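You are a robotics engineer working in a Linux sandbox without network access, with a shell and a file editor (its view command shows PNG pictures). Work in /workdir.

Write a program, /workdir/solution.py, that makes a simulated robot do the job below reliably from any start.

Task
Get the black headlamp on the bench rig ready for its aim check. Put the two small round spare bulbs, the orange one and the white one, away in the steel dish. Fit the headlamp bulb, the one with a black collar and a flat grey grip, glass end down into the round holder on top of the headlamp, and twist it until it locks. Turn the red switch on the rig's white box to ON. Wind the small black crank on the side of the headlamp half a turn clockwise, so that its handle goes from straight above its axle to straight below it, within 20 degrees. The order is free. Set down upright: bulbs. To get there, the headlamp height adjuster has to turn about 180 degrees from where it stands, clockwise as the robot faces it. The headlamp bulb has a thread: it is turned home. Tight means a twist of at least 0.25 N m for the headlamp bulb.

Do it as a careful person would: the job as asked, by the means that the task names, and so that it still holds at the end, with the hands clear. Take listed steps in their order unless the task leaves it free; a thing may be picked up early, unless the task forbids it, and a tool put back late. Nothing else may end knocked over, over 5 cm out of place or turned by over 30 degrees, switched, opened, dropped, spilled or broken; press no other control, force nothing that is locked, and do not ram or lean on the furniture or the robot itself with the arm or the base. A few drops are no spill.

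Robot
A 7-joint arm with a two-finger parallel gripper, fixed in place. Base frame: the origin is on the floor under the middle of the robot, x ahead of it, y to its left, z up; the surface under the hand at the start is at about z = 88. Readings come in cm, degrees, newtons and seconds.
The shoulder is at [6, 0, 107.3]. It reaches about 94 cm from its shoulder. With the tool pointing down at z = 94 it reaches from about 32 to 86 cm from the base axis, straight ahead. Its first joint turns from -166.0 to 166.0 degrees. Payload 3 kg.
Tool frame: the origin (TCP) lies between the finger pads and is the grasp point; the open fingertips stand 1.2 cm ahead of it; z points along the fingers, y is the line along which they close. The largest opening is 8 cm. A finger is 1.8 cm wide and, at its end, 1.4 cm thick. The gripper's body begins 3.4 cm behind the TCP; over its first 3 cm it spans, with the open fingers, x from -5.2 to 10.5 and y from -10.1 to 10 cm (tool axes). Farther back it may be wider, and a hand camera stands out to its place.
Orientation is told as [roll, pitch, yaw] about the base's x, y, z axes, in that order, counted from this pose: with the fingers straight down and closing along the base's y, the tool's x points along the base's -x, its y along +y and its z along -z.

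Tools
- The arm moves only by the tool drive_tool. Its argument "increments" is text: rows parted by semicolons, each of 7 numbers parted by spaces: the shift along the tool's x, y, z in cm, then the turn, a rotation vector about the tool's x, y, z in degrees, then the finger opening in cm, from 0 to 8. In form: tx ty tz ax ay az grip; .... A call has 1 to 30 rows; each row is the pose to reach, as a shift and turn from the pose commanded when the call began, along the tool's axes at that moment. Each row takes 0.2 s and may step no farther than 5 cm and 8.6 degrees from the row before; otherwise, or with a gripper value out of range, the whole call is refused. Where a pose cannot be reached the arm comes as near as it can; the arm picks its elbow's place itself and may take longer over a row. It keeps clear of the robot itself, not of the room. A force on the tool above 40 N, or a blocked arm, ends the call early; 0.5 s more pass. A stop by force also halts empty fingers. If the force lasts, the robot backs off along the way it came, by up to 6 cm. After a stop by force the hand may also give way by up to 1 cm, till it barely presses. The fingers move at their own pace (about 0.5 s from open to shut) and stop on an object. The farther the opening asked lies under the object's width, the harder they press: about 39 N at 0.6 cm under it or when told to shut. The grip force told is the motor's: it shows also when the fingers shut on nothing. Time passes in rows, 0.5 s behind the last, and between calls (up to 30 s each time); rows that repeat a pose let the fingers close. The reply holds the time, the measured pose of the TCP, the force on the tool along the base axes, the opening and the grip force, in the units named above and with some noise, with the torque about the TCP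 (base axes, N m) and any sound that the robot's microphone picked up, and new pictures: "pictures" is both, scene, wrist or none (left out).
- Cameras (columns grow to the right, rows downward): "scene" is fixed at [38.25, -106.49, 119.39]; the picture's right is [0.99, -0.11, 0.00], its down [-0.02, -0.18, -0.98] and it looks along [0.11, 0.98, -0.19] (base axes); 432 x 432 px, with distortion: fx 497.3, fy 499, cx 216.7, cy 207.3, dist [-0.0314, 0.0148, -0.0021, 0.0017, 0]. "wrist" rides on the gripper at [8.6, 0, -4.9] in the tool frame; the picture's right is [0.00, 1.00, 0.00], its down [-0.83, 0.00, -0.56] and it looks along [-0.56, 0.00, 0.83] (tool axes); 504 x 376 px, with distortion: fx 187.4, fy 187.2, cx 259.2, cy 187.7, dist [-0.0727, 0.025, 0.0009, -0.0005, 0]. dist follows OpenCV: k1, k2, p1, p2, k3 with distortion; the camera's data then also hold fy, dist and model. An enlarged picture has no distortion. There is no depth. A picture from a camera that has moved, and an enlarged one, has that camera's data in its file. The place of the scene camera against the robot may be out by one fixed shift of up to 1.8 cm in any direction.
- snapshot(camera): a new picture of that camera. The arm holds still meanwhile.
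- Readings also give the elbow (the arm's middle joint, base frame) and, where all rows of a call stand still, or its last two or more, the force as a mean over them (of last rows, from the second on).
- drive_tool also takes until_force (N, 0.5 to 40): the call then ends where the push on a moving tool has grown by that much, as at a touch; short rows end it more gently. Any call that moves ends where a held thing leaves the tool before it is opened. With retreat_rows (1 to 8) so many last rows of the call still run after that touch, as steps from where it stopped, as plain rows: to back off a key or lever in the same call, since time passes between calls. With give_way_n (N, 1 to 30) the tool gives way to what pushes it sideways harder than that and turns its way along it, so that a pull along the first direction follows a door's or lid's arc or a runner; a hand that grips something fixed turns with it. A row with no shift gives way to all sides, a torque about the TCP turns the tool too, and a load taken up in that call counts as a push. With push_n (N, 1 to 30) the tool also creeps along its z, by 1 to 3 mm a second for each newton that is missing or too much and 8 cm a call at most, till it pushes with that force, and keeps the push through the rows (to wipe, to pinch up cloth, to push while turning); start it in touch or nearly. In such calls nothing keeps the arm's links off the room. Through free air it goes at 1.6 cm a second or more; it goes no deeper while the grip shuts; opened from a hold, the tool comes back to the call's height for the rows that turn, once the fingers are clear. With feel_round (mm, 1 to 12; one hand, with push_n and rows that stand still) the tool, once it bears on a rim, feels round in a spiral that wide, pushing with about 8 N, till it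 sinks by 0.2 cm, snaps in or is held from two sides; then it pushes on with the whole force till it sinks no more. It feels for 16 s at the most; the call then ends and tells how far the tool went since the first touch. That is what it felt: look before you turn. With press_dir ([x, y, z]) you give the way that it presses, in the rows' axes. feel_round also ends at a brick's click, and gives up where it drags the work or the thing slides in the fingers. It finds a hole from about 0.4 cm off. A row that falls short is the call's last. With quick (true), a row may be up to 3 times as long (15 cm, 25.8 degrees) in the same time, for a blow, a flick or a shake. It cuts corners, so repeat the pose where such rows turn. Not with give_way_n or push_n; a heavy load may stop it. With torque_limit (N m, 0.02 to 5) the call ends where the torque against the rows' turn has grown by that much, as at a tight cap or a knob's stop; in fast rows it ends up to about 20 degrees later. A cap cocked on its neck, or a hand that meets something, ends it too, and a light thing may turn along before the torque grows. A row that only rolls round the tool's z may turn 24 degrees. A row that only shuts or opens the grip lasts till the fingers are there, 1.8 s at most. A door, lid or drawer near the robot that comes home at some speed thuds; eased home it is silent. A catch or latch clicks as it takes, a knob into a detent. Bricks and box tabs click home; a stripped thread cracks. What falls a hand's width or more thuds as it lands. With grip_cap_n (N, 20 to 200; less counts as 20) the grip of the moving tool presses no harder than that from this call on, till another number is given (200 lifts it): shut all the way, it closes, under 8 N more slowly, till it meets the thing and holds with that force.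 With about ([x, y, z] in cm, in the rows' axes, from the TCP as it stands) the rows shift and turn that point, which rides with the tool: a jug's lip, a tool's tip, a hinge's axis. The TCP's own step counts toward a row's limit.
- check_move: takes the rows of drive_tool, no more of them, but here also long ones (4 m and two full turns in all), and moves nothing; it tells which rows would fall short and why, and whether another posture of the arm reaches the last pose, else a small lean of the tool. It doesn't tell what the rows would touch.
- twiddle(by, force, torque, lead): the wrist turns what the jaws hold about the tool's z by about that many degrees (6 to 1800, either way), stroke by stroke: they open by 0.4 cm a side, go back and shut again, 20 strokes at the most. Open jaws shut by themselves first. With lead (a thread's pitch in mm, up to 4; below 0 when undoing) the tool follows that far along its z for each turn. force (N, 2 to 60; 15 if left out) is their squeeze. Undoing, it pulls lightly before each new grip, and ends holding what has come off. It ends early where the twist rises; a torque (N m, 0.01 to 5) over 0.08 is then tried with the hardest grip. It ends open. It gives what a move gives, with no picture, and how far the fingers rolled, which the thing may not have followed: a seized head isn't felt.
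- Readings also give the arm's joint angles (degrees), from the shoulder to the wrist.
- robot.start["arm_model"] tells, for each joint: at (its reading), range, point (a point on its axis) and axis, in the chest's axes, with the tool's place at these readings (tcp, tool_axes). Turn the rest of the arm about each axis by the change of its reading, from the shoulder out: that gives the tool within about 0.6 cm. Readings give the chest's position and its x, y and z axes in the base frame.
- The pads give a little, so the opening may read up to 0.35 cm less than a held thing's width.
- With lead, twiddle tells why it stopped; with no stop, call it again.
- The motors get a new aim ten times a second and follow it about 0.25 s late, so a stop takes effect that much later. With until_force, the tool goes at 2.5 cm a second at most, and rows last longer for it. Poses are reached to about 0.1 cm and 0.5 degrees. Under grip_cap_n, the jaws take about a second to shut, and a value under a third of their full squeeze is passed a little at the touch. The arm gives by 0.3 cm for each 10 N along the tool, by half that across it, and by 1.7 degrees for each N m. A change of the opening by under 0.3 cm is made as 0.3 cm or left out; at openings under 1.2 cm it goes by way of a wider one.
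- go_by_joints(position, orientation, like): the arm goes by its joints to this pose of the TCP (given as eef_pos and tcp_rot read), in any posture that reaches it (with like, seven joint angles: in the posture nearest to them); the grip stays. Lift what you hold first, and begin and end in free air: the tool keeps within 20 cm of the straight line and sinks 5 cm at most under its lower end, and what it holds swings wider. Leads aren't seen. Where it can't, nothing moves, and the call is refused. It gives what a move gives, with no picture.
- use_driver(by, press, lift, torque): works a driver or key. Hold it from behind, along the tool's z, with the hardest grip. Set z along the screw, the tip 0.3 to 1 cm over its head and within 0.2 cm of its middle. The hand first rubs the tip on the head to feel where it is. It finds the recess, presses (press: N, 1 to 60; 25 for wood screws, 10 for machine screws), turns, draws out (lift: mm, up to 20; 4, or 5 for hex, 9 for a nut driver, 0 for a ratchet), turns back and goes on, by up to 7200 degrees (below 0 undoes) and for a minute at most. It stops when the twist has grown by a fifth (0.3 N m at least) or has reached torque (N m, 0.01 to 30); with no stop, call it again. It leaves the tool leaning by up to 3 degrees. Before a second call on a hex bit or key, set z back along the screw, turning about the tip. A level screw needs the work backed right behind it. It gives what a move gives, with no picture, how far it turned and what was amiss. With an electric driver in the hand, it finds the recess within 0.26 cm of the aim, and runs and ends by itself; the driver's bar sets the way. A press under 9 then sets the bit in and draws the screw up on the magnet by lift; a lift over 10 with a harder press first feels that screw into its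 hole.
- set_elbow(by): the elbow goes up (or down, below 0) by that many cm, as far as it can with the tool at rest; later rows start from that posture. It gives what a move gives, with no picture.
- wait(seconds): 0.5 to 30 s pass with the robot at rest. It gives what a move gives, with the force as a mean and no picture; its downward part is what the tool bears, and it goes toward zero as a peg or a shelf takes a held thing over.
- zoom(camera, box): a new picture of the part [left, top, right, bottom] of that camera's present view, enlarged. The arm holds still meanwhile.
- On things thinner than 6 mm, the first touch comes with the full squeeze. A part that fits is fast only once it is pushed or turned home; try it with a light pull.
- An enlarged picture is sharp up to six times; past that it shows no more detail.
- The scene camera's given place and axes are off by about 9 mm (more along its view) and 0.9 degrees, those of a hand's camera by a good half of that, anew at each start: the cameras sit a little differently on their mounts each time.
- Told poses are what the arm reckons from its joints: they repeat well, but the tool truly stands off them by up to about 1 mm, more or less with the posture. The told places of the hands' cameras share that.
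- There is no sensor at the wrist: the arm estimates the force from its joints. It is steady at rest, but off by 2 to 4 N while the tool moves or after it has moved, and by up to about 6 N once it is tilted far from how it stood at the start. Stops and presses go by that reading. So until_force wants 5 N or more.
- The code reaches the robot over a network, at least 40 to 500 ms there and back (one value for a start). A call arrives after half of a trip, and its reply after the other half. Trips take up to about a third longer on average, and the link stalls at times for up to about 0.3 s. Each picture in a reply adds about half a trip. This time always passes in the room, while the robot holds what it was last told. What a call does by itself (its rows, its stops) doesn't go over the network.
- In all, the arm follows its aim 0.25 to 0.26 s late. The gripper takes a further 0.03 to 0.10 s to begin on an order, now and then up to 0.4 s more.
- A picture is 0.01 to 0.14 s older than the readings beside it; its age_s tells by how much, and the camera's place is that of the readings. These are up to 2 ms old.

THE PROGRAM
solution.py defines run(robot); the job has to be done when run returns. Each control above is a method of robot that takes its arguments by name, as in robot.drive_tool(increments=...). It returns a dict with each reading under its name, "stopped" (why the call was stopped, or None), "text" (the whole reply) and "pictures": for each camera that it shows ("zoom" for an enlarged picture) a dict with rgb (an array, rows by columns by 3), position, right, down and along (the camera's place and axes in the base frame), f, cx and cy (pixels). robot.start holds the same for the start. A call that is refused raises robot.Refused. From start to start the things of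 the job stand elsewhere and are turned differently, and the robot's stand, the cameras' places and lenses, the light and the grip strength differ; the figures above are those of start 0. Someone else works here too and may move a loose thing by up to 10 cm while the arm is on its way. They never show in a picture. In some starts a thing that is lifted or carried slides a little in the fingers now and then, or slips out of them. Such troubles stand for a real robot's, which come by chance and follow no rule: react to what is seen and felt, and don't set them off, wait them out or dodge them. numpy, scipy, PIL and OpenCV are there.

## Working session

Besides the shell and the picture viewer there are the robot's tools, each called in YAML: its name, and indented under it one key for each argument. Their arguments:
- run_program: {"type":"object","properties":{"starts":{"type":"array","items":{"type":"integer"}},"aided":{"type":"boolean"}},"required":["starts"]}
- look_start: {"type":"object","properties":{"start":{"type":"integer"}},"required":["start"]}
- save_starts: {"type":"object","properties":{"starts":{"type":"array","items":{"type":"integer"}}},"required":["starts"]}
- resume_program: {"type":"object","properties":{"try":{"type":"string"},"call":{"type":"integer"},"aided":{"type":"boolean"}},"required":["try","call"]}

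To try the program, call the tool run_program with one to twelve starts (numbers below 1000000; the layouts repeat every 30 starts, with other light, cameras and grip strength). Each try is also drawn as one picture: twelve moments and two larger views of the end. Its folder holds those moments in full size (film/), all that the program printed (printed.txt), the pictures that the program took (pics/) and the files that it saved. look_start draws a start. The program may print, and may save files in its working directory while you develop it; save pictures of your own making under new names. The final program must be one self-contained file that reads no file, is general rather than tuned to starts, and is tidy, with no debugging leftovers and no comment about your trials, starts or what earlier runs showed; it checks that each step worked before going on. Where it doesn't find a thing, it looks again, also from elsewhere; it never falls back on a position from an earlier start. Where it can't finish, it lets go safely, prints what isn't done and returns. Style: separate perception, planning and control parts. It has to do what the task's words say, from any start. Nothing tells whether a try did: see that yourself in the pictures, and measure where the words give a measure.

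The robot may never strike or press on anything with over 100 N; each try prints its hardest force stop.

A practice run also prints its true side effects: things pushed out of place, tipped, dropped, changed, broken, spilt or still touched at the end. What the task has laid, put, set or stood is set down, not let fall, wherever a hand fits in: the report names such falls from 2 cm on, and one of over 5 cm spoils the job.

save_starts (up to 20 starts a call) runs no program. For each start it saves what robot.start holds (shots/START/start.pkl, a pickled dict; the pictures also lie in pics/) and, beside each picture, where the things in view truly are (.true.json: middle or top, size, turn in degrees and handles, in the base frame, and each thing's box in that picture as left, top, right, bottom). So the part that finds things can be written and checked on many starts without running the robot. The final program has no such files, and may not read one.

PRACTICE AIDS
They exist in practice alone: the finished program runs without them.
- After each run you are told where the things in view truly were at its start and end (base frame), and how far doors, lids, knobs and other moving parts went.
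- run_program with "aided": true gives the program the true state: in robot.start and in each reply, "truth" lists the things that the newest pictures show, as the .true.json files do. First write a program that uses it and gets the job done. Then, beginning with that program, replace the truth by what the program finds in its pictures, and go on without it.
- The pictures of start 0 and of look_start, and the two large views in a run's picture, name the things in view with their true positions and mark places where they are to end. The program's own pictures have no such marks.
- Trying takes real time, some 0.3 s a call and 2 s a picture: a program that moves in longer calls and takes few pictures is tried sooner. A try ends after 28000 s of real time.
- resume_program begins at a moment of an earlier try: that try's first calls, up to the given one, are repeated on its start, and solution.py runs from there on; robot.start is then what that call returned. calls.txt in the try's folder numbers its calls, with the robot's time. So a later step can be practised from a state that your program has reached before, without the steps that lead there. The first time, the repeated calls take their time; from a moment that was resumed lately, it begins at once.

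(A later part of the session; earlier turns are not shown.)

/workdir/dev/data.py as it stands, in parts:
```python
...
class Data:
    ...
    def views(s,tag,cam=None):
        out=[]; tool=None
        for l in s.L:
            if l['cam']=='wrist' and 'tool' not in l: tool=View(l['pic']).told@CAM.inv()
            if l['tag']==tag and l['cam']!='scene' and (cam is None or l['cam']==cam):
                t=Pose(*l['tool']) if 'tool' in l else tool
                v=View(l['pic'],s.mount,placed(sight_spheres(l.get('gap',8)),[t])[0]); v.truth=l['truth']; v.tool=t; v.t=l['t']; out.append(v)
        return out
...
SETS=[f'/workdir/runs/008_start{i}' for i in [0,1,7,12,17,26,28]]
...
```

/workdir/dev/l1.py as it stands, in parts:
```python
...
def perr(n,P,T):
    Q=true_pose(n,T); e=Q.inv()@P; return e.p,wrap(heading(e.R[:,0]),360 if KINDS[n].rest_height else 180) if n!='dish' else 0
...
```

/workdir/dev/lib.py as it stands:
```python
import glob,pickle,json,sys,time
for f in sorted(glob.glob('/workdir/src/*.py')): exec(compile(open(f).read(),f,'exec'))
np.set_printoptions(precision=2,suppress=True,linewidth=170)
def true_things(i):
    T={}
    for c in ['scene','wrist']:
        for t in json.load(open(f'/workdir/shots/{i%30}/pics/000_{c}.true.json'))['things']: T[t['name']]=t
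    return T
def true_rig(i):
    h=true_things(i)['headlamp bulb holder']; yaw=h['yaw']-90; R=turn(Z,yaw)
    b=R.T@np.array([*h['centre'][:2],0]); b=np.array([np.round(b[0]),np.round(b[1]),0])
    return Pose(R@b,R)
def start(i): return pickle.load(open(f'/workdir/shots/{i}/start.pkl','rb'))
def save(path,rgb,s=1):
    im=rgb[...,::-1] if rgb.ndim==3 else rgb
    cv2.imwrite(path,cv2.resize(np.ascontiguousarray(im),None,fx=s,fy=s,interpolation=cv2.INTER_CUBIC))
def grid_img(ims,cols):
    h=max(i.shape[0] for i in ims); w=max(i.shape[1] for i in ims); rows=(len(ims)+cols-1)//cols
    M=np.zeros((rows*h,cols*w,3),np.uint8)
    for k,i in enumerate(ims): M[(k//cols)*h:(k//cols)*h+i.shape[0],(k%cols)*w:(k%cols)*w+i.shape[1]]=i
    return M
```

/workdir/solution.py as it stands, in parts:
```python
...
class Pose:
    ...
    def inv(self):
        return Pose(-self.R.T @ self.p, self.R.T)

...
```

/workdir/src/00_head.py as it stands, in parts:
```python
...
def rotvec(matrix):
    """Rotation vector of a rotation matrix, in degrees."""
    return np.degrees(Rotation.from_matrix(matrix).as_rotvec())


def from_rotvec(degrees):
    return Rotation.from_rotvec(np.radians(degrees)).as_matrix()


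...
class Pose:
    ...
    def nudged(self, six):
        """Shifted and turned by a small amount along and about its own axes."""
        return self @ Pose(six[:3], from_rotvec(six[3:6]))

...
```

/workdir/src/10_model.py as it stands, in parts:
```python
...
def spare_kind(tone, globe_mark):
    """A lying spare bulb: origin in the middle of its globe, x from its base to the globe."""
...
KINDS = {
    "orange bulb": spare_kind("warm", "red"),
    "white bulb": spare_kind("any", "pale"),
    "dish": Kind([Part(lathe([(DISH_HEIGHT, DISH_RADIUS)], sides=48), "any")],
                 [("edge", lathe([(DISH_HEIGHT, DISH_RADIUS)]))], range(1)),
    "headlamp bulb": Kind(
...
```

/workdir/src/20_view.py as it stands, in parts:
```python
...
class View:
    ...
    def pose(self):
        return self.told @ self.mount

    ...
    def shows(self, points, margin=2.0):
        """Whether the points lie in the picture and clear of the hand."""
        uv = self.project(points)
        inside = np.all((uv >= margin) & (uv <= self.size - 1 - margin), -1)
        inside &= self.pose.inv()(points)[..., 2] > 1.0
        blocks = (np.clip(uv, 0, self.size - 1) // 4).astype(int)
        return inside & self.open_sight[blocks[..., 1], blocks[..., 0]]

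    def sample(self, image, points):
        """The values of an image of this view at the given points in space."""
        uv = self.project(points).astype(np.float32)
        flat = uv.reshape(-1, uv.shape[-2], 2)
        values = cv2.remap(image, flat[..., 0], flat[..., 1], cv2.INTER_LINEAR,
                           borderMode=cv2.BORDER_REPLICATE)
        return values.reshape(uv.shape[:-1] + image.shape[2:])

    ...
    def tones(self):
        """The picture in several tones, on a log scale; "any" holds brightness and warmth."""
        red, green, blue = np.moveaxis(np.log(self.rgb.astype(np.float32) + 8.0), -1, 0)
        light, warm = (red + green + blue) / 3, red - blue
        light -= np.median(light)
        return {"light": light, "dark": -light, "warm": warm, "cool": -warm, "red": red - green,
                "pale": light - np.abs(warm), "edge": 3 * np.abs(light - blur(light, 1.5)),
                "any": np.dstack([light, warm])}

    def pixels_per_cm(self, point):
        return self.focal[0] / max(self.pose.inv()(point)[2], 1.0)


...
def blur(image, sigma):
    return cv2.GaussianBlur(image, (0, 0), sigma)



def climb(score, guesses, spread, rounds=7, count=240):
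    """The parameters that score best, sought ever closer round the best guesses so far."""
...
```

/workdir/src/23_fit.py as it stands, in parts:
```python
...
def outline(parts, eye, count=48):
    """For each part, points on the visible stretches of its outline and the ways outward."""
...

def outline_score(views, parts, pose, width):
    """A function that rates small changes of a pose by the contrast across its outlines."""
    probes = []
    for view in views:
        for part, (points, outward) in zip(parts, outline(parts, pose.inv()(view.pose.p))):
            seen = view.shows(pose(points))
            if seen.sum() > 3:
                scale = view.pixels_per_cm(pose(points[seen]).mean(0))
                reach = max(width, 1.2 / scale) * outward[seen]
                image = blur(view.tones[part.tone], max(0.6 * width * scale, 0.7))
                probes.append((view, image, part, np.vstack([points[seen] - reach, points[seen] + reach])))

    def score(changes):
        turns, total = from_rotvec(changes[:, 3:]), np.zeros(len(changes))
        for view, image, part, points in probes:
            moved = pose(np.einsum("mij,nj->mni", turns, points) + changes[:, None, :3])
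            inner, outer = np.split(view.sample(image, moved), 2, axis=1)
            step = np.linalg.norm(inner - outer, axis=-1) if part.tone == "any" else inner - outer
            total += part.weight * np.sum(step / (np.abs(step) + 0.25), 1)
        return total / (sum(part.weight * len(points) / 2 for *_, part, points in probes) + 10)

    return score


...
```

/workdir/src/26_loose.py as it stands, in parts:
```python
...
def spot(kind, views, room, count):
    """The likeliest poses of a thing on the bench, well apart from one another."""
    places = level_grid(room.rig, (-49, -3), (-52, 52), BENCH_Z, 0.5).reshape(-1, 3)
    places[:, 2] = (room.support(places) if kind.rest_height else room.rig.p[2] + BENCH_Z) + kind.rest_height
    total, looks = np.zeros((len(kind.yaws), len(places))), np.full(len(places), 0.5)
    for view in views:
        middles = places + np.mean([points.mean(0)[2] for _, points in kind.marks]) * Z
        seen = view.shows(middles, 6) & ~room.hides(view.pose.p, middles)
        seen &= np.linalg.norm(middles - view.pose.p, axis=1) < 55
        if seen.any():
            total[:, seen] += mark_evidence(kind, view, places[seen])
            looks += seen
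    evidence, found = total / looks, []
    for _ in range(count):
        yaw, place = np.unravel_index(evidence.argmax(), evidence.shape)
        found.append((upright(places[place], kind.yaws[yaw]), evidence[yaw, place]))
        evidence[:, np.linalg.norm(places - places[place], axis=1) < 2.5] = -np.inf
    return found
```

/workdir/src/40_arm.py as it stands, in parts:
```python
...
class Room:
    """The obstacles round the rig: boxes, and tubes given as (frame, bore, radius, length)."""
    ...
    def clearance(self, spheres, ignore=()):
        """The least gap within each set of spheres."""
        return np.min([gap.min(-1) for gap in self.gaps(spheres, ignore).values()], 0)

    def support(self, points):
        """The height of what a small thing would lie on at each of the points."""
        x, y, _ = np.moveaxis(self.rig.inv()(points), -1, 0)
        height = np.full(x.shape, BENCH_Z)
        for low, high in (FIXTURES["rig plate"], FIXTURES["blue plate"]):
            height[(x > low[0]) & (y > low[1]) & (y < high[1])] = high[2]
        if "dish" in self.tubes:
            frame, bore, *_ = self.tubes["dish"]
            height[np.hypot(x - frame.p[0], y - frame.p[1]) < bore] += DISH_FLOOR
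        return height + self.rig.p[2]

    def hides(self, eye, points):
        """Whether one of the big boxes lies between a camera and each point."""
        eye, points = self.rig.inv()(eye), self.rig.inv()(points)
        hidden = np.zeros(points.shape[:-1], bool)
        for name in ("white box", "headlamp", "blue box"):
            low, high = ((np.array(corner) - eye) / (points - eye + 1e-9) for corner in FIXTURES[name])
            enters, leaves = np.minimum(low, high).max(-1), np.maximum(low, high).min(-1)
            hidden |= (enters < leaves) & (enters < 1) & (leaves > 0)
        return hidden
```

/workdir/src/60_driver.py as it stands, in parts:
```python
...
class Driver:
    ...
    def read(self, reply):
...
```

View /tmp/a.png

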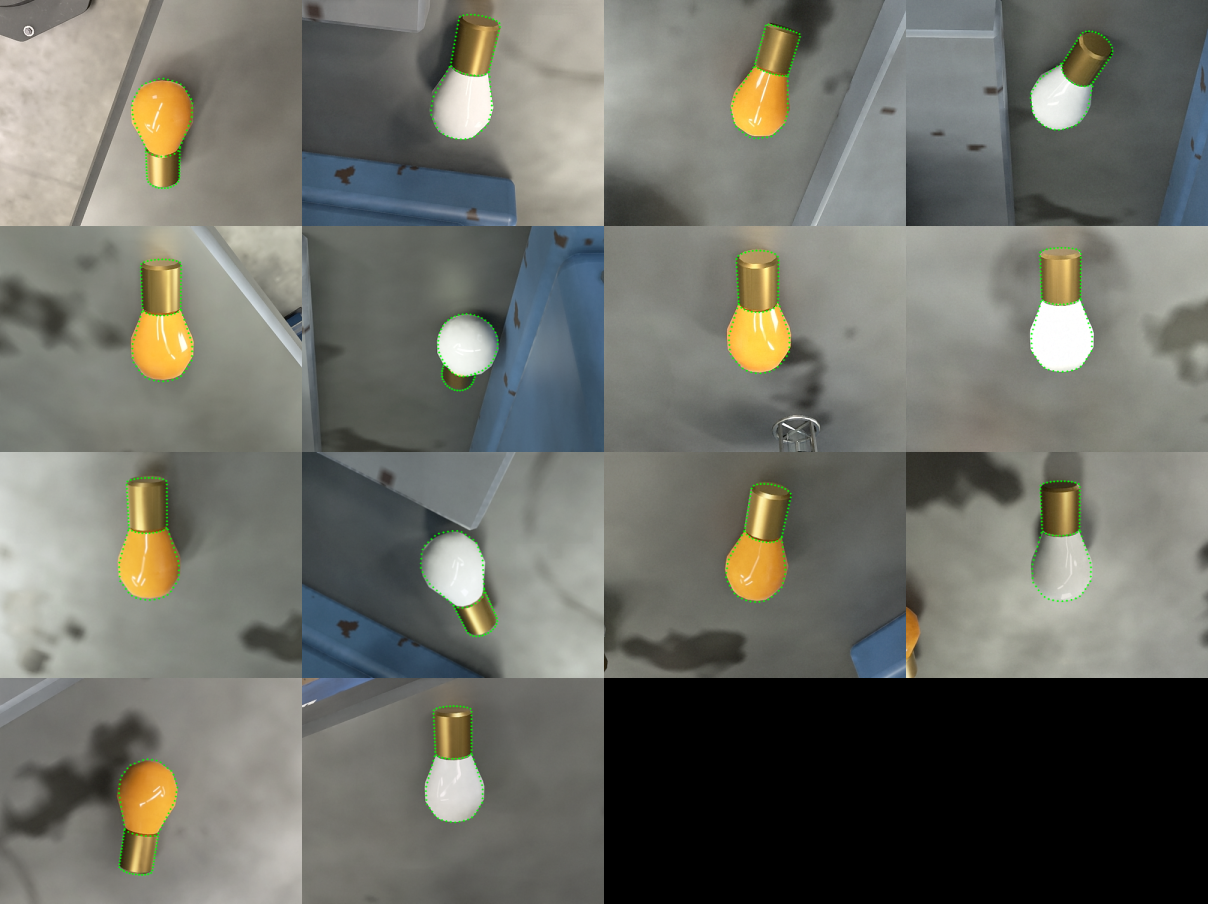

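```bash
cd /workdir; python3 - <<'E'
s=open('src/20_view.py').read()
s=s.replace('''        return {"light": light, "dark": -light, "warm": warm, "cool": -warm, "red": red - green,
                "pale": light - np.abs(warm), "edge": 3 * np.abs(light - blur(light, 1.5)),
                "any": np.dstack([light, warm])}''','''        return {"light": light, "dark": -light, "warm": warm, "cool": -warm, "red": red - green,
                "amber": np.minimum(3 * (red - green), green - blue), "pale": light - np.abs(warm),
                "edge": 3 * np.abs(light - blur(light, 1.5)), "any": np.dstack([light, warm])}''')
open('src/20_view.py','w').write(s)
s=open('src/10_model.py').read()
s=s.replace('spare_kind("warm", "red")','spare_kind("warm", "amber")')
open('src/10_model.py','w').write(s)
E
cat > dev/l3.py <<'E'
exec(open('/workdir/dev/l1.py').read().split("if __name__")[0])
for p in SETS:
    D=Data(p); vs=D.views('view'); room=Room(D.rig,np.array([6,0,107.3])); T=vs[-1].truth
    for n,k in KINDS.items():
        t=time.time(); out=[]
        for P,ev in spot(k,vs,room,5):
            mid=P(k.parts[0].corners.mean(0))[None]
            see=[v for v in vs if v.shows(mid)[0] and not room.hides(v.pose.p,mid)[0] and np.linalg.norm(mid-v.pose.p)<55]
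            Q,q=fit(see,k.parts,P,(.4,.4,0,0,0,12 if len(k.yaws)>1 else 0))
            w=np.median([v.sample(v.tones['warm'],mid)[0] for v in see]) if see else 0
            e=perr(n,Q,T); ok=np.linalg.norm(e[0])<1
            out.append(('*(%.2f %.2f %d)'%(*e[0][:2],e[1]) if ok else '')+'%.2f/%.2f/%.1f/%d'%(ev,q,w,len(see)))
        print(D.i,n[:6],*out,round(time.time()-t,1))
E
time python3 dev/l3.py
```

```text
0 orange *(0.14 -0.06 0)0.79/0.63/1.2/5 0.59/0.60/1.3/1 0.56/0.22/0.1/6 0.55/0.21/0.1/5 0.54/0.19/0.1/4 1.9
0 white  *(-0.03 -0.09 1)0.86/0.71/0.1/5 0.63/0.54/0.1/6 0.58/0.38/0.1/2 0.58/0.33/0.1/1 0.58/0.40/0.1/2 1.5
0 dish *(-0.06 0.05 0)0.55/0.61/0.2/8 0.16/0.30/0.1/8 0.11/0.23/0.1/1 0.11/0.24/-0.4/1 0.11/0.28/0.0/8 1.1
0 headla *(0.02 0.03 0)0.43/0.58/0.0/8 0.37/0.19/0.1/2 0.28/0.14/0.1/4 0.26/0.12/0.1/1 0.24/0.20/0.1/1 1.4
1 orange *(-0.07 0.04 1)0.85/0.60/0.8/8 0.82/0.44/0.4/8 0.63/0.60/1.6/1 0.61/0.34/0.5/3 0.58/0.22/0.0/6 2.1
1 white  *(0.02 0.09 2)0.89/0.68/0.0/4 0.58/0.38/0.0/1 0.57/0.39/0.0/1 0.56/0.44/0.0/1 0.55/0.38/0.0/1 1.1
1 dish *(-0.14 0.13 0)0.51/0.58/0.1/7 0.13/0.30/0.1/8 0.12/0.27/0.0/1 0.10/0.32/-0.1/8 0.10/0.31/-0.1/8 1.3
1 headla *(-0.08 0.04 1)0.48/0.59/-0.1/8 0.40/0.21/-0.0/2 0.31/0.10/-0.1/1 0.28/0.19/-0.0/1 0.25/0.24/0.0/3 1.4
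7 orange *(0.11 -0.03 1)0.81/0.66/1.7/6 0.72/0.43/0.9/7 0.67/0.36/0.0/3 0.61/0.59/1.3/1 0.58/0.21/0.1/6 1.9
7 white  *(-0.17 0.00 2)0.82/0.72/0.0/3 0.69/0.49/0.1/6 0.59/0.40/0.1/2 0.57/0.39/0.1/2 0.57/0.36/0.1/1 1.5
7 dish *(-0.17 -0.13 0)0.45/0.57/0.1/4 0.12/0.27/0.1/1 0.10/0.28/-0.0/8 0.09/0.24/0.1/8 0.09/0.21/0.1/1 1.0
7 headla *(-0.11 -0.04 1)0.48/0.55/-0.0/8 0.35/0.17/-0.0/2 0.27/0.12/0.2/6 0.24/0.22/0.1/1 0.24/0.19/0.1/1 1.5
12 orange *(-0.02 0.01 3)0.74/0.63/1.6/8 0.65/0.39/0.6/7 0.57/0.21/0.1/5 0.56/0.21/0.1/6 0.56/0.20/0.0/4 2.3
12 white  *(-0.03 -0.05 0)0.69/0.62/0.0/2 0.66/0.37/0.1/8 0.63/0.38/0.1/8 0.59/0.40/0.1/1 0.58/0.42/0.1/8 2.3
12 dish *(-0.02 0.13 0)0.54/0.59/0.1/4 0.10/0.28/-0.0/8 0.10/0.26/0.1/1 0.09/0.25/0.0/8 0.09/0.26/0.1/1 1.0
12 headla *(0.11 -0.02 1)0.48/0.55/-0.0/8 0.41/0.18/-0.0/3 0.26/0.21/0.1/1 0.25/0.22/-0.0/3 0.23/0.19/0.1/1 1.4
17 orange *(0.15 -0.05 0)0.83/0.62/0.8/7 0.70/0.40/0.5/6 0.60/0.61/1.1/1 0.57/0.33/0.3/5 0.56/0.21/0.0/6 2.0
17 white  *(0.10 -0.17 0)0.83/0.66/-0.0/5 0.56/0.32/0.0/1 0.55/0.38/0.1/1 0.55/0.34/0.0/1 0.52/0.39/0.0/1 1.2
17 dish *(-0.19 0.06 0)0.40/0.53/0.1/4 0.10/0.27/-0.1/8 0.10/0.20/-0.1/2 0.10/0.30/-0.6/3 0.09/0.20/0.0/1 0.8
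17 headla *(0.16 -0.04 1)0.42/0.54/-0.1/8 0.40/0.18/-0.0/3 0.26/0.19/0.0/1 0.25/0.12/-0.1/2 0.25/0.14/-0.0/3 1.5
26 orange *(-0.08 -0.25 -2)0.80/0.62/1.5/6 0.74/0.44/0.7/6 0.63/0.61/1.4/1 0.55/0.22/0.1/6 0.53/0.21/0.1/5 1.9
26 white  *(0.02 0.14 0)0.87/0.68/0.1/7 0.58/0.44/0.1/2 0.56/0.38/0.1/1 0.54/0.42/0.1/1 0.54/0.39/0.1/1 1.3
26 dish *(-0.17 -0.20 0)0.45/0.55/0.1/3 0.11/0.26/0.1/1 0.10/0.28/-0.0/8 0.10/0.23/0.1/1 0.09/0.24/-0.4/1 0.7
26 headla *(0.03 -0.16 0)0.47/0.55/-0.0/8 0.41/0.18/0.0/3 0.27/0.16/0.2/7 0.25/0.21/0.1/1 0.23/0.20/0.1/1 1.5
28 orange *(0.18 0.20 4)0.87/0.60/1.5/8 *(-0.95 0.01 -175)0.78/0.51/1.2/8 0.59/0.61/1.2/1 0.57/0.22/0.1/6 0.55/0.21/0.1/5 2.1
28 white  *(0.11 0.05 1)0.75/0.61/0.0/7 0.59/0.40/0.1/1 0.57/0.34/0.1/1 0.56/0.38/0.1/7 0.55/0.43/0.1/1 1.6
28 dish *(-0.25 0.02 0)0.51/0.58/0.1/4 0.11/0.26/0.1/1 0.10/0.26/0.1/2 0.10/0.30/-0.0/8 0.09/0.23/-0.4/1 0.7
28 headla *(0.07 0.10 1)0.43/0.55/-0.0/8 0.38/0.06/-0.0/1 0.36/0.22/0.2/4 0.33/0.14/-0.0/1 0.32/0.15/0.1/4 1.6
real	0m42.605s
user	0m42.044s
sys	0m0.417s
```

```bash
cd /workdir; python3 - <<'E'
s=open('src/23_fit.py').read()
a=s.index('def outline_score')
s=s[:a]+'''def outline_contrast(views, parts, pose, width):
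    """How much of each part's outline is seen, and a function that tells its contrast.

    The function takes small changes of the pose, and gives a row of parts for each.
    """
    probes, seen_points = [], np.full(len(parts), 4.0)
    for view in views:
        for k, (points, outward) in enumerate(outline(parts, pose.inv()(view.pose.p))):
            seen = view.shows(pose(points))
            if seen.sum() > 3:
                scale = view.pixels_per_cm(pose(points[seen]).mean(0))
                reach = max(width, 1.2 / scale) * outward[seen]
                image = blur(view.tones[parts[k].tone], max(0.6 * width * scale, 0.7))
                probes.append((view, image, k, np.vstack([points[seen] - reach, points[seen] + reach])))
                seen_points[k] += seen.sum()

    def contrast(changes):
        turns, total = from_rotvec(changes[:, 3:]), np.zeros((len(changes), len(parts)))
        for view, image, k, points in probes:
            moved = pose(np.einsum("mij,nj->mni", turns, points) + changes[:, None, :3])
            inner, outer = np.split(view.sample(image, moved), 2, axis=1)
            step = np.linalg.norm(inner - outer, axis=-1) if image.ndim == 3 else inner - outer
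            total[:, k] += np.sum(step / (np.abs(step) + 0.25), 1)
        return total / seen_points

    return seen_points, contrast


def fit(views, parts, pose, spread, widths=(0.3, 0.12, 0.05)):
    """The pose that suits the pictures best, and how well: 0 is no outline, 1 a perfect one.

    `spread` tells how far off the first pose may be, along and about its own axes.
    """
    for width in widths:
        seen_points, contrast = outline_contrast(views, parts, pose, width)
        weights = seen_points * [part.weight for part in parts]
        change, _ = climb(lambda changes: contrast(changes) @ weights, np.zeros(6),
                          np.multiply(spread, width / widths[0]), 6, 160)
        pose = pose.nudged(change)
    each = np.maximum(contrast(change[None])[0], 0.01)
    return pose, np.exp(np.average(np.log(each), weights=weights))
'''
open('src/23_fit.py','w').write(s)
s=open('src/40_arm.py').read()
s=s.replace('("white box", "headlamp", "blue box"):','("white box", "headlamp", "blue box", "blue controls"):')
open('src/40_arm.py','w').write(s)
s=open('src/26_loose.py').read()
s=s.replace('''    total, looks =''','''    places = places[room.is_free(places + 0.5 * Z)]
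    total, looks =''')
open('src/26_loose.py','w').write(s)
s=open('src/40_arm.py').read()
s=s.replace('''    def support(self''','''    def is_free(self, points):
        """Whether there is room for a small thing at each of the points."""
        spheres = np.column_stack([points, np.full(len(points), 0.4)])
        return self.clearance(spheres[:, None], KINDS) > 0

    def support(self''')
open('src/40_arm.py','w').write(s)
E
time python3 dev/l3.py
```

```text
0 orange *(0.14 -0.06 0)0.79/0.63/1.2/5 0.56/0.22/0.1/6 0.55/0.21/0.1/5 0.54/0.19/0.1/4 0.53/0.19/0.1/4 1.8
0 white  *(-0.03 -0.09 1)0.86/0.71/0.1/5 0.63/0.54/0.1/6 0.58/0.41/0.1/2 0.55/0.38/0.1/5 0.51/0.36/0.1/5 1.8
0 dish *(-0.06 0.05 0)0.55/0.62/0.2/8 0.16/0.30/0.1/8 0.11/0.25/0.1/1 0.09/0.38/-0.6/1 0.09/0.21/0.1/1 0.8
0 headla *(0.02 0.03 0)0.43/0.58/0.0/8 0.28/0.14/0.1/4 0.26/0.06/0.1/1 0.24/0.21/0.1/1 0.22/0.20/0.2/1 1.2
1 orange *(-0.07 0.04 1)0.85/0.60/0.8/8 0.82/0.44/0.4/8 0.61/0.28/0.5/3 0.58/0.22/0.0/6 0.57/0.21/0.0/5 2.0
1 white  *(0.02 0.09 2)0.89/0.69/0.0/4 0.50/0.42/0.0/1 0.49/0.37/0.0/2 0.49/0.21/0.0/3 0.48/0.36/0.0/2 1.1
1 dish *(-0.14 0.13 0)0.51/0.59/0.1/7 0.13/0.31/0.1/8 0.12/0.30/0.0/1 0.10/0.38/-0.8/1 0.09/0.32/-0.1/8 0.9
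1 headla *(-0.08 0.04 1)0.48/0.59/-0.1/8 0.23/0.21/0.0/1 0.23/0.19/0.1/1 0.22/0.10/0.0/2 0.19/0.20/0.1/1 1.1
7 orange *(0.11 -0.03 1)0.81/0.66/1.7/6 0.72/0.42/0.9/7 0.67/0.35/0.0/3 0.58/0.21/0.1/6 0.56/0.20/0.1/5 1.9
7 white  *(-0.17 0.00 2)0.82/0.72/0.0/3 0.69/0.49/0.1/6 0.59/0.40/0.1/2 0.57/0.37/0.1/1 0.56/0.62/0.1/7 1.6
7 dish *(-0.17 -0.13 0)0.45/0.59/0.1/4 0.12/0.30/0.1/1 0.10/0.38/-0.8/1 0.09/0.24/0.1/8 0.09/0.25/0.1/1 0.7
7 headla *(-0.11 -0.04 1)0.48/0.55/-0.0/8 0.27/0.11/0.2/6 0.24/0.22/0.1/1 0.24/0.19/0.1/1 0.24/0.15/0.1/3 1.4
12 orange *(-0.02 0.01 3)0.74/0.63/1.6/8 0.65/0.39/0.6/7 0.57/0.21/0.1/5 0.56/0.21/0.1/6 0.56/0.20/0.0/4 2.1
12 white  *(-0.03 -0.05 0)0.69/0.63/0.0/2 0.66/0.36/0.1/8 0.63/0.33/0.1/8 0.58/0.41/0.1/8 0.58/0.41/0.1/2 2.0
12 dish *(-0.02 0.13 0)0.54/0.61/0.1/4 0.10/0.38/-0.7/1 0.10/0.29/0.1/1 0.09/0.25/0.0/8 0.09/0.29/-0.1/8 0.9
12 headla *(0.11 -0.02 1)0.48/0.55/-0.0/8 0.26/0.21/0.1/1 0.23/0.19/0.1/1 0.22/0.08/0.1/3 0.21/0.13/0.2/6 1.4
17 orange *(0.15 -0.05 0)0.83/0.62/0.8/7 0.70/0.40/0.5/6 0.57/0.32/0.3/5 0.56/0.20/0.0/6 0.55/0.20/0.0/5 2.0
17 white  *(0.10 -0.17 0)0.83/0.65/-0.0/5 0.51/0.39/0.0/2 0.49/0.27/0.0/7 0.49/0.32/0.1/7 0.47/0.25/0.0/6 1.9
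17 dish *(-0.19 0.06 0)0.40/0.55/0.1/4 0.10/0.31/-0.6/3 0.09/0.24/0.0/1 0.09/0.37/-0.7/1 0.08/0.22/0.0/8 0.7
17 headla *(0.16 -0.04 1)0.42/0.54/-0.1/8 0.26/0.20/0.0/1 0.24/0.08/0.0/1 0.23/0.17/0.1/7 0.22/0.18/0.1/1 1.3
26 orange *(-0.08 -0.25 -2)0.80/0.62/1.5/6 0.74/0.44/0.7/6 0.55/0.22/0.1/6 0.53/0.21/0.1/5 0.53/0.19/0.1/4 1.9
26 white  *(0.02 0.14 0)0.87/0.68/0.1/7 0.51/0.30/0.1/6 0.50/0.30/0.1/6 0.49/0.37/0.1/2 0.48/0.37/0.1/1 1.7
26 dish *(-0.17 -0.20 0)0.45/0.58/0.1/3 0.11/0.28/0.1/1 0.10/0.26/0.1/1 0.10/0.38/-0.7/1 0.08/0.23/0.1/1 0.4
26 headla *(0.03 -0.16 0)0.47/0.55/-0.0/8 0.27/0.13/0.2/7 0.25/0.22/0.1/1 0.23/0.20/0.1/1 0.22/0.09/0.0/7 1.6
28 orange *(0.18 0.20 4)0.87/0.60/1.5/8 *(-0.95 0.01 -175)0.78/0.50/1.2/8 0.57/0.22/0.1/6 0.55/0.21/0.1/5 0.54/0.20/0.1/4 2.1
28 white  *(0.11 0.05 1)0.75/0.61/0.0/7 0.56/0.36/0.1/7 0.51/0.39/0.1/2 0.50/0.38/0.1/1 0.48/0.38/0.1/7 1.8
28 dish *(-0.25 0.02 0)0.51/0.60/0.1/4 0.11/0.29/0.1/1 0.10/0.28/0.1/2 0.10/0.37/-0.7/1 0.09/0.21/0.1/4 0.6
28 headla *(0.07 0.10 1)0.43/0.55/-0.0/8 0.36/0.22/0.2/4 0.32/0.14/0.1/4 0.27/0.18/0.1/1 0.26/0.22/0.1/1 1.3
real	0m40.812s
user	0m40.680s
sys	0m0.291s
```

```bash
cd /workdir; cat dev/r3.py dev/h1.py dev/c6.py; cat dev/e4.py; python3 - <<'E'
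exec(open('/workdir/dev/data.py').read())
for p in SETS:
    D=Data(p); print(D.i,round(D.bench,2),D.n,D.mount.p,rotvec(D.mount.R), [D.L[0]['truth'][k]['foot_top_z'] for k in ['steel parts dish'] if k in D.L[0]['truth']])
E
```

```text
exec(open('/workdir/dev/data.py').read())
def err(rig,r): e=rig.inv()@r; return '%s %s %5.2f'%(e([-14,-34,96])-[-14,-34,96],e.p,heading(e.R[:,0]))
ims=[]
for p in SETS:
    D=Data(p); vs=D.views('view'); lab=D.views('label'); hol=D.views('holder'); t=time.time()
    r0,f=find_rig(D.views('lookout')+vs)
    piv=Pose(SWITCH_AXLE)
    sh=lambda parts,piv:[Part(piv.inv()(q.corners),q.tone,q.weight,q.solid) for q in parts]
    r1,q1=fit(lab[:1],sh([LABEL],piv),r0@piv,(.5,.5,.2,0,0,1)); r1=r1@piv.inv()
    r2,q2=fit(lab[1:],sh([LABEL],piv),r0@piv,(.5,.5,.2,0,0,1)); r2=r2@piv.inv()
    print(D.i,'rough',err(D.rig,r0),'| lab',err(D.rig,r1),round(q1,2),'|',err(D.rig,r2),round(q2,2),round(time.time()-t,1))
    for h in [hol[:1],hol[1:],hol]:
        r3,q3=fit(h,[BORE,RIM],r0,(.6,.6,.1 if len(h)>1 else 0,0,0,0),(.4,.15,.06)); print('    holder',(D.rig.inv()@r3).p,round(q3,2),end='')
    print()
    cr=D.views('crank')
    c,q=fit(cr[1:],[HANDLE],D.rig@Pose(CRANK_AXLE),(.2,.2,.2,0,0,0)); print('    crank',(D.rig.inv()@c).p-CRANK_AXLE,round(q,2),end='')
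    for k in range(3):
        sc=outline_score(cr[k:k+1],[HANDLE],D.rig@Pose(CRANK_AXLE),.2); c,q=fit(cr[k:k+1],[HANDLE],D.rig@Pose(CRANK_AXLE),(0,0,0,25,0,0)); print(' ang',rotvec(D.rig.R.T@c.R)[0].round(1),round(q,2),end='')
    sw,q=fit(lab[1:],[POINTER],D.rig@Pose(SWITCH_AXLE,turn(X,-45)),(0,0,0,20,0,0)); print(' switch',rotvec(D.rig.R.T@sw.R)[0].round(1),round(q,2))
    if len(ims)<12: ims+=[draw(hol[0],[BORE,RIM],r3),draw(hol[1],[BORE,RIM],r3),draw(cr[2],[HANDLE],c),draw(lab[1],[POINTER],sw)]
save('dev/m1.png',grid_img(ims,4))
exec(open('/workdir/dev/lib.py').read())
log=pickle.load(open('runs/003_start0/log.pkl','rb'))
zs=[View(r['pictures']['zoom']) for t,r in log if 'zoom' in r['pictures']][4:6]
tools=[tool_pose([48.0,-20.05,108.03],0),tool_pose([47.99,-19.96,107.98],90.2)]
off=eval(sys.argv[1]); ims=[]
for v,T in zip(zs,tools):
    T=T.shifted(off); s=3
    im=cv2.resize(np.clip(255*(v.rgb/255.)**0.7,0,255).astype(np.uint8),None,fx=s,fy=s,interpolation=cv2.INTER_CUBIC)
    S=placed(hand_spheres(8),T); uv=(v.project(S[:,:3])+.5)*s; rr=S[:,3]*v.focal[0]*s/v.pose.inv()(S[:,:3])[:,2]
    m=np.zeros(im.shape[:2],np.uint8)
    for c,r in zip(uv,rr): cv2.circle(m,(int(c[0]),int(c[1])),int(r),255,-1)
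    cv2.drawContours(im,cv2.findContours(m,cv2.RETR_LIST,cv2.CHAIN_APPROX_NONE)[0],-1,(255,0,0),1)
    c=(v.project(T([8.6,0,-4.9]))+.5)*s; cv2.circle(im,(int(c[0]),int(c[1])),3,(0,255,0),-1)
    ims.append(im[200:1050,240:1230])
save('dev/m1.png',grid_img(ims,2))
exec(open('/workdir/dev/c5.py').read().split("if __name__")[0])
s=lambda x,y:((x+.5)/1.3-.5,(y+.5)/1.3-.5)
def ray(v,uv): return rig.inv()(v.pose.p), unit(rig.R.T@v.pose.R@v.local_rays(np.array(uv,float)))
def pl(v,uv,k,val):
    o,d=ray(v,uv); return o+d*(val-o[k])/d[k]
def line_x(*obs):
    "line parallel to x seen in several views -> y,z"
    A=[];b=[]
    for v,uv in obs:
        o,d=ray(v,uv); n=unit([-d[2],d[1]]); A.append(n); b.append(n@o[1:])
    return np.linalg.lstsq(np.array(A),np.array(b),rcond=None)[0]
def tri(*obs):
    A=np.zeros((3,3));b=np.zeros(3); L=[]
    for v,uv in obs:
        o,d=ray(v,uv); P=np.eye(3)-np.outer(d,d); A+=P; b+=P@o; L.append((P,o))
    x=np.linalg.solve(A,b); return x, np.array([np.linalg.norm(P@(x-o)) for P,o in L])
print('plate top edge',line_x((al[5],s(115,240)),(al[3],s(60,225))),'corner',pl(al[3],s(136,14),2,88),pl(al[3],s(139,92),2,90))
print('blue plate foot',pl(al[5],s(412,230),2,88),pl(al[1],s(490,70),2,88),pl(al[3],s(520,90),2,88))
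print('blue junction',line_x((al[1],s(470,290)),(al[3],s(490,320))), line_x((al[1],s(470,290)),(al[5],s(440,200))))
print('blue side far edge',pl(al[0],s(385,470),0,9),pl(al[2],s(1033-655,470),0,9),pl(al[4],s(1712-1310,462),2,118),pl(al[4],s(1775-1310,250),2,118))
print('blue front corner',pl(al[1],s(610,135),2,90.5),pl(al[0],s(411,228),2,88))
print('lamp side',pl(al[0],s(303,370),0,5.5),pl(al[4],s(1617-1310,350),2,104),pl(al[4],s(1622-1310,255),2,104),pl(al[4],s(1570-1310,251),2,104),pl(al[2],s(900-655,279),0,-11.5),pl(al[2],s(967-655,330),0,-11))
print('globe',tri((al[1],s(354,238)),(al[3],s(367,235)),(al[5],s(353,209))))
print('base end',pl(al[5],s(346,328),2,89.2),pl(al[5],s(347,277),2,89.6),'top',pl(al[5],s(353,162),2,89.2),'w',pl(al[5],s(320,300),2,89.2),pl(al[5],s(373,300),2,89.2))
print('base end2',tri((al[5],s(346,324)),(al[3],s(311,275))))
print('dial',tri((al[0],s(541,333)),(al[2],s(1192-655,304))),pl(al[4],s(1765-1310,175),2,106),pl(al[4],s(1738-1310,188),2,106))
def run(robot):
    a=Arm(robot)
    T=truth(robot.start); h=T['headlamp bulb holder']; yaw=h['yaw']-90; o=np.array([*h['centre'][:2],0]); Q=rot([0,0,1],yaw)
    W=lambda p:o+Q@np.array(p,float)
    a.log.append(('start',robot.start))
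    def view(p,az,lean,zooms=()):
        R=tool(yaw+az,lean)
        a.move(W(p),R); a.show(); w=a.snap(tag='view')
        for X,half in zooms: a.zoomat(w,'wrist',W(X),half,'zoom')
    view([-38,0,124],0,0)
    view([-38,-28,112],55,0,[([-14,-34,96],50)])
    view([-33,-25,108],0,10,[([-14,-34,96],50),([-16,-1,101],50)])
    view([-36,-8,112],0,-22,[([-32,-5,92],40)])
    view([-36,-14,106],85,15,[([-32,-5,92],40),([-16,-1,101],50)])
    view([-38,2,108],0,22,[([-16,-1,101],50)])
    view([-38,22,112],-60,0,[([-16,-1,101],50)])
    view([-38,8,106],-95,15,[([-32,-5,92],40),([-16,-1,101],50)])
    view([-30,5,126],0,0)
    view([-10,10,128],0,10,[([0,0,107],50)])
    view([-6,-3,118],0,15,[([0,0,107],50)])
    view([-8,-30,120],20,15,[([0,0,107],50)])
    a.dump()
0 88.05 369 [-0.43  0.24  0.22] [0.14 0.22 0.54] [[88.0, 92.2]]
1 88.12 298 [-0.    0.36 -1.05] [-0.13 -0.12 -0.8 ] [[88.0, 92.2]]
7 87.97 468 [-0.32 -0.45  0.27] [-0.5  -0.16  0.15] [[88.0, 92.2]]
12 88.05 498 [-0.26 -0.07  0.42] [-0.16  0.39  0.14] [[88.0, 92.2]]
17 87.95 533 [0.23 0.02 0.36] [ 0.03 -0.4   0.16] [[88.0, 92.2]]
26 88.0 654 [-0.03 -0.06 -0.07] [ 0.3  -0.1  -0.03] [[88.0, 92.2]]
28 88.0 352 [ 0.04  0.01 -0.58] [-0.2   0.11  0.07] [[88.0, 92.2]]
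```

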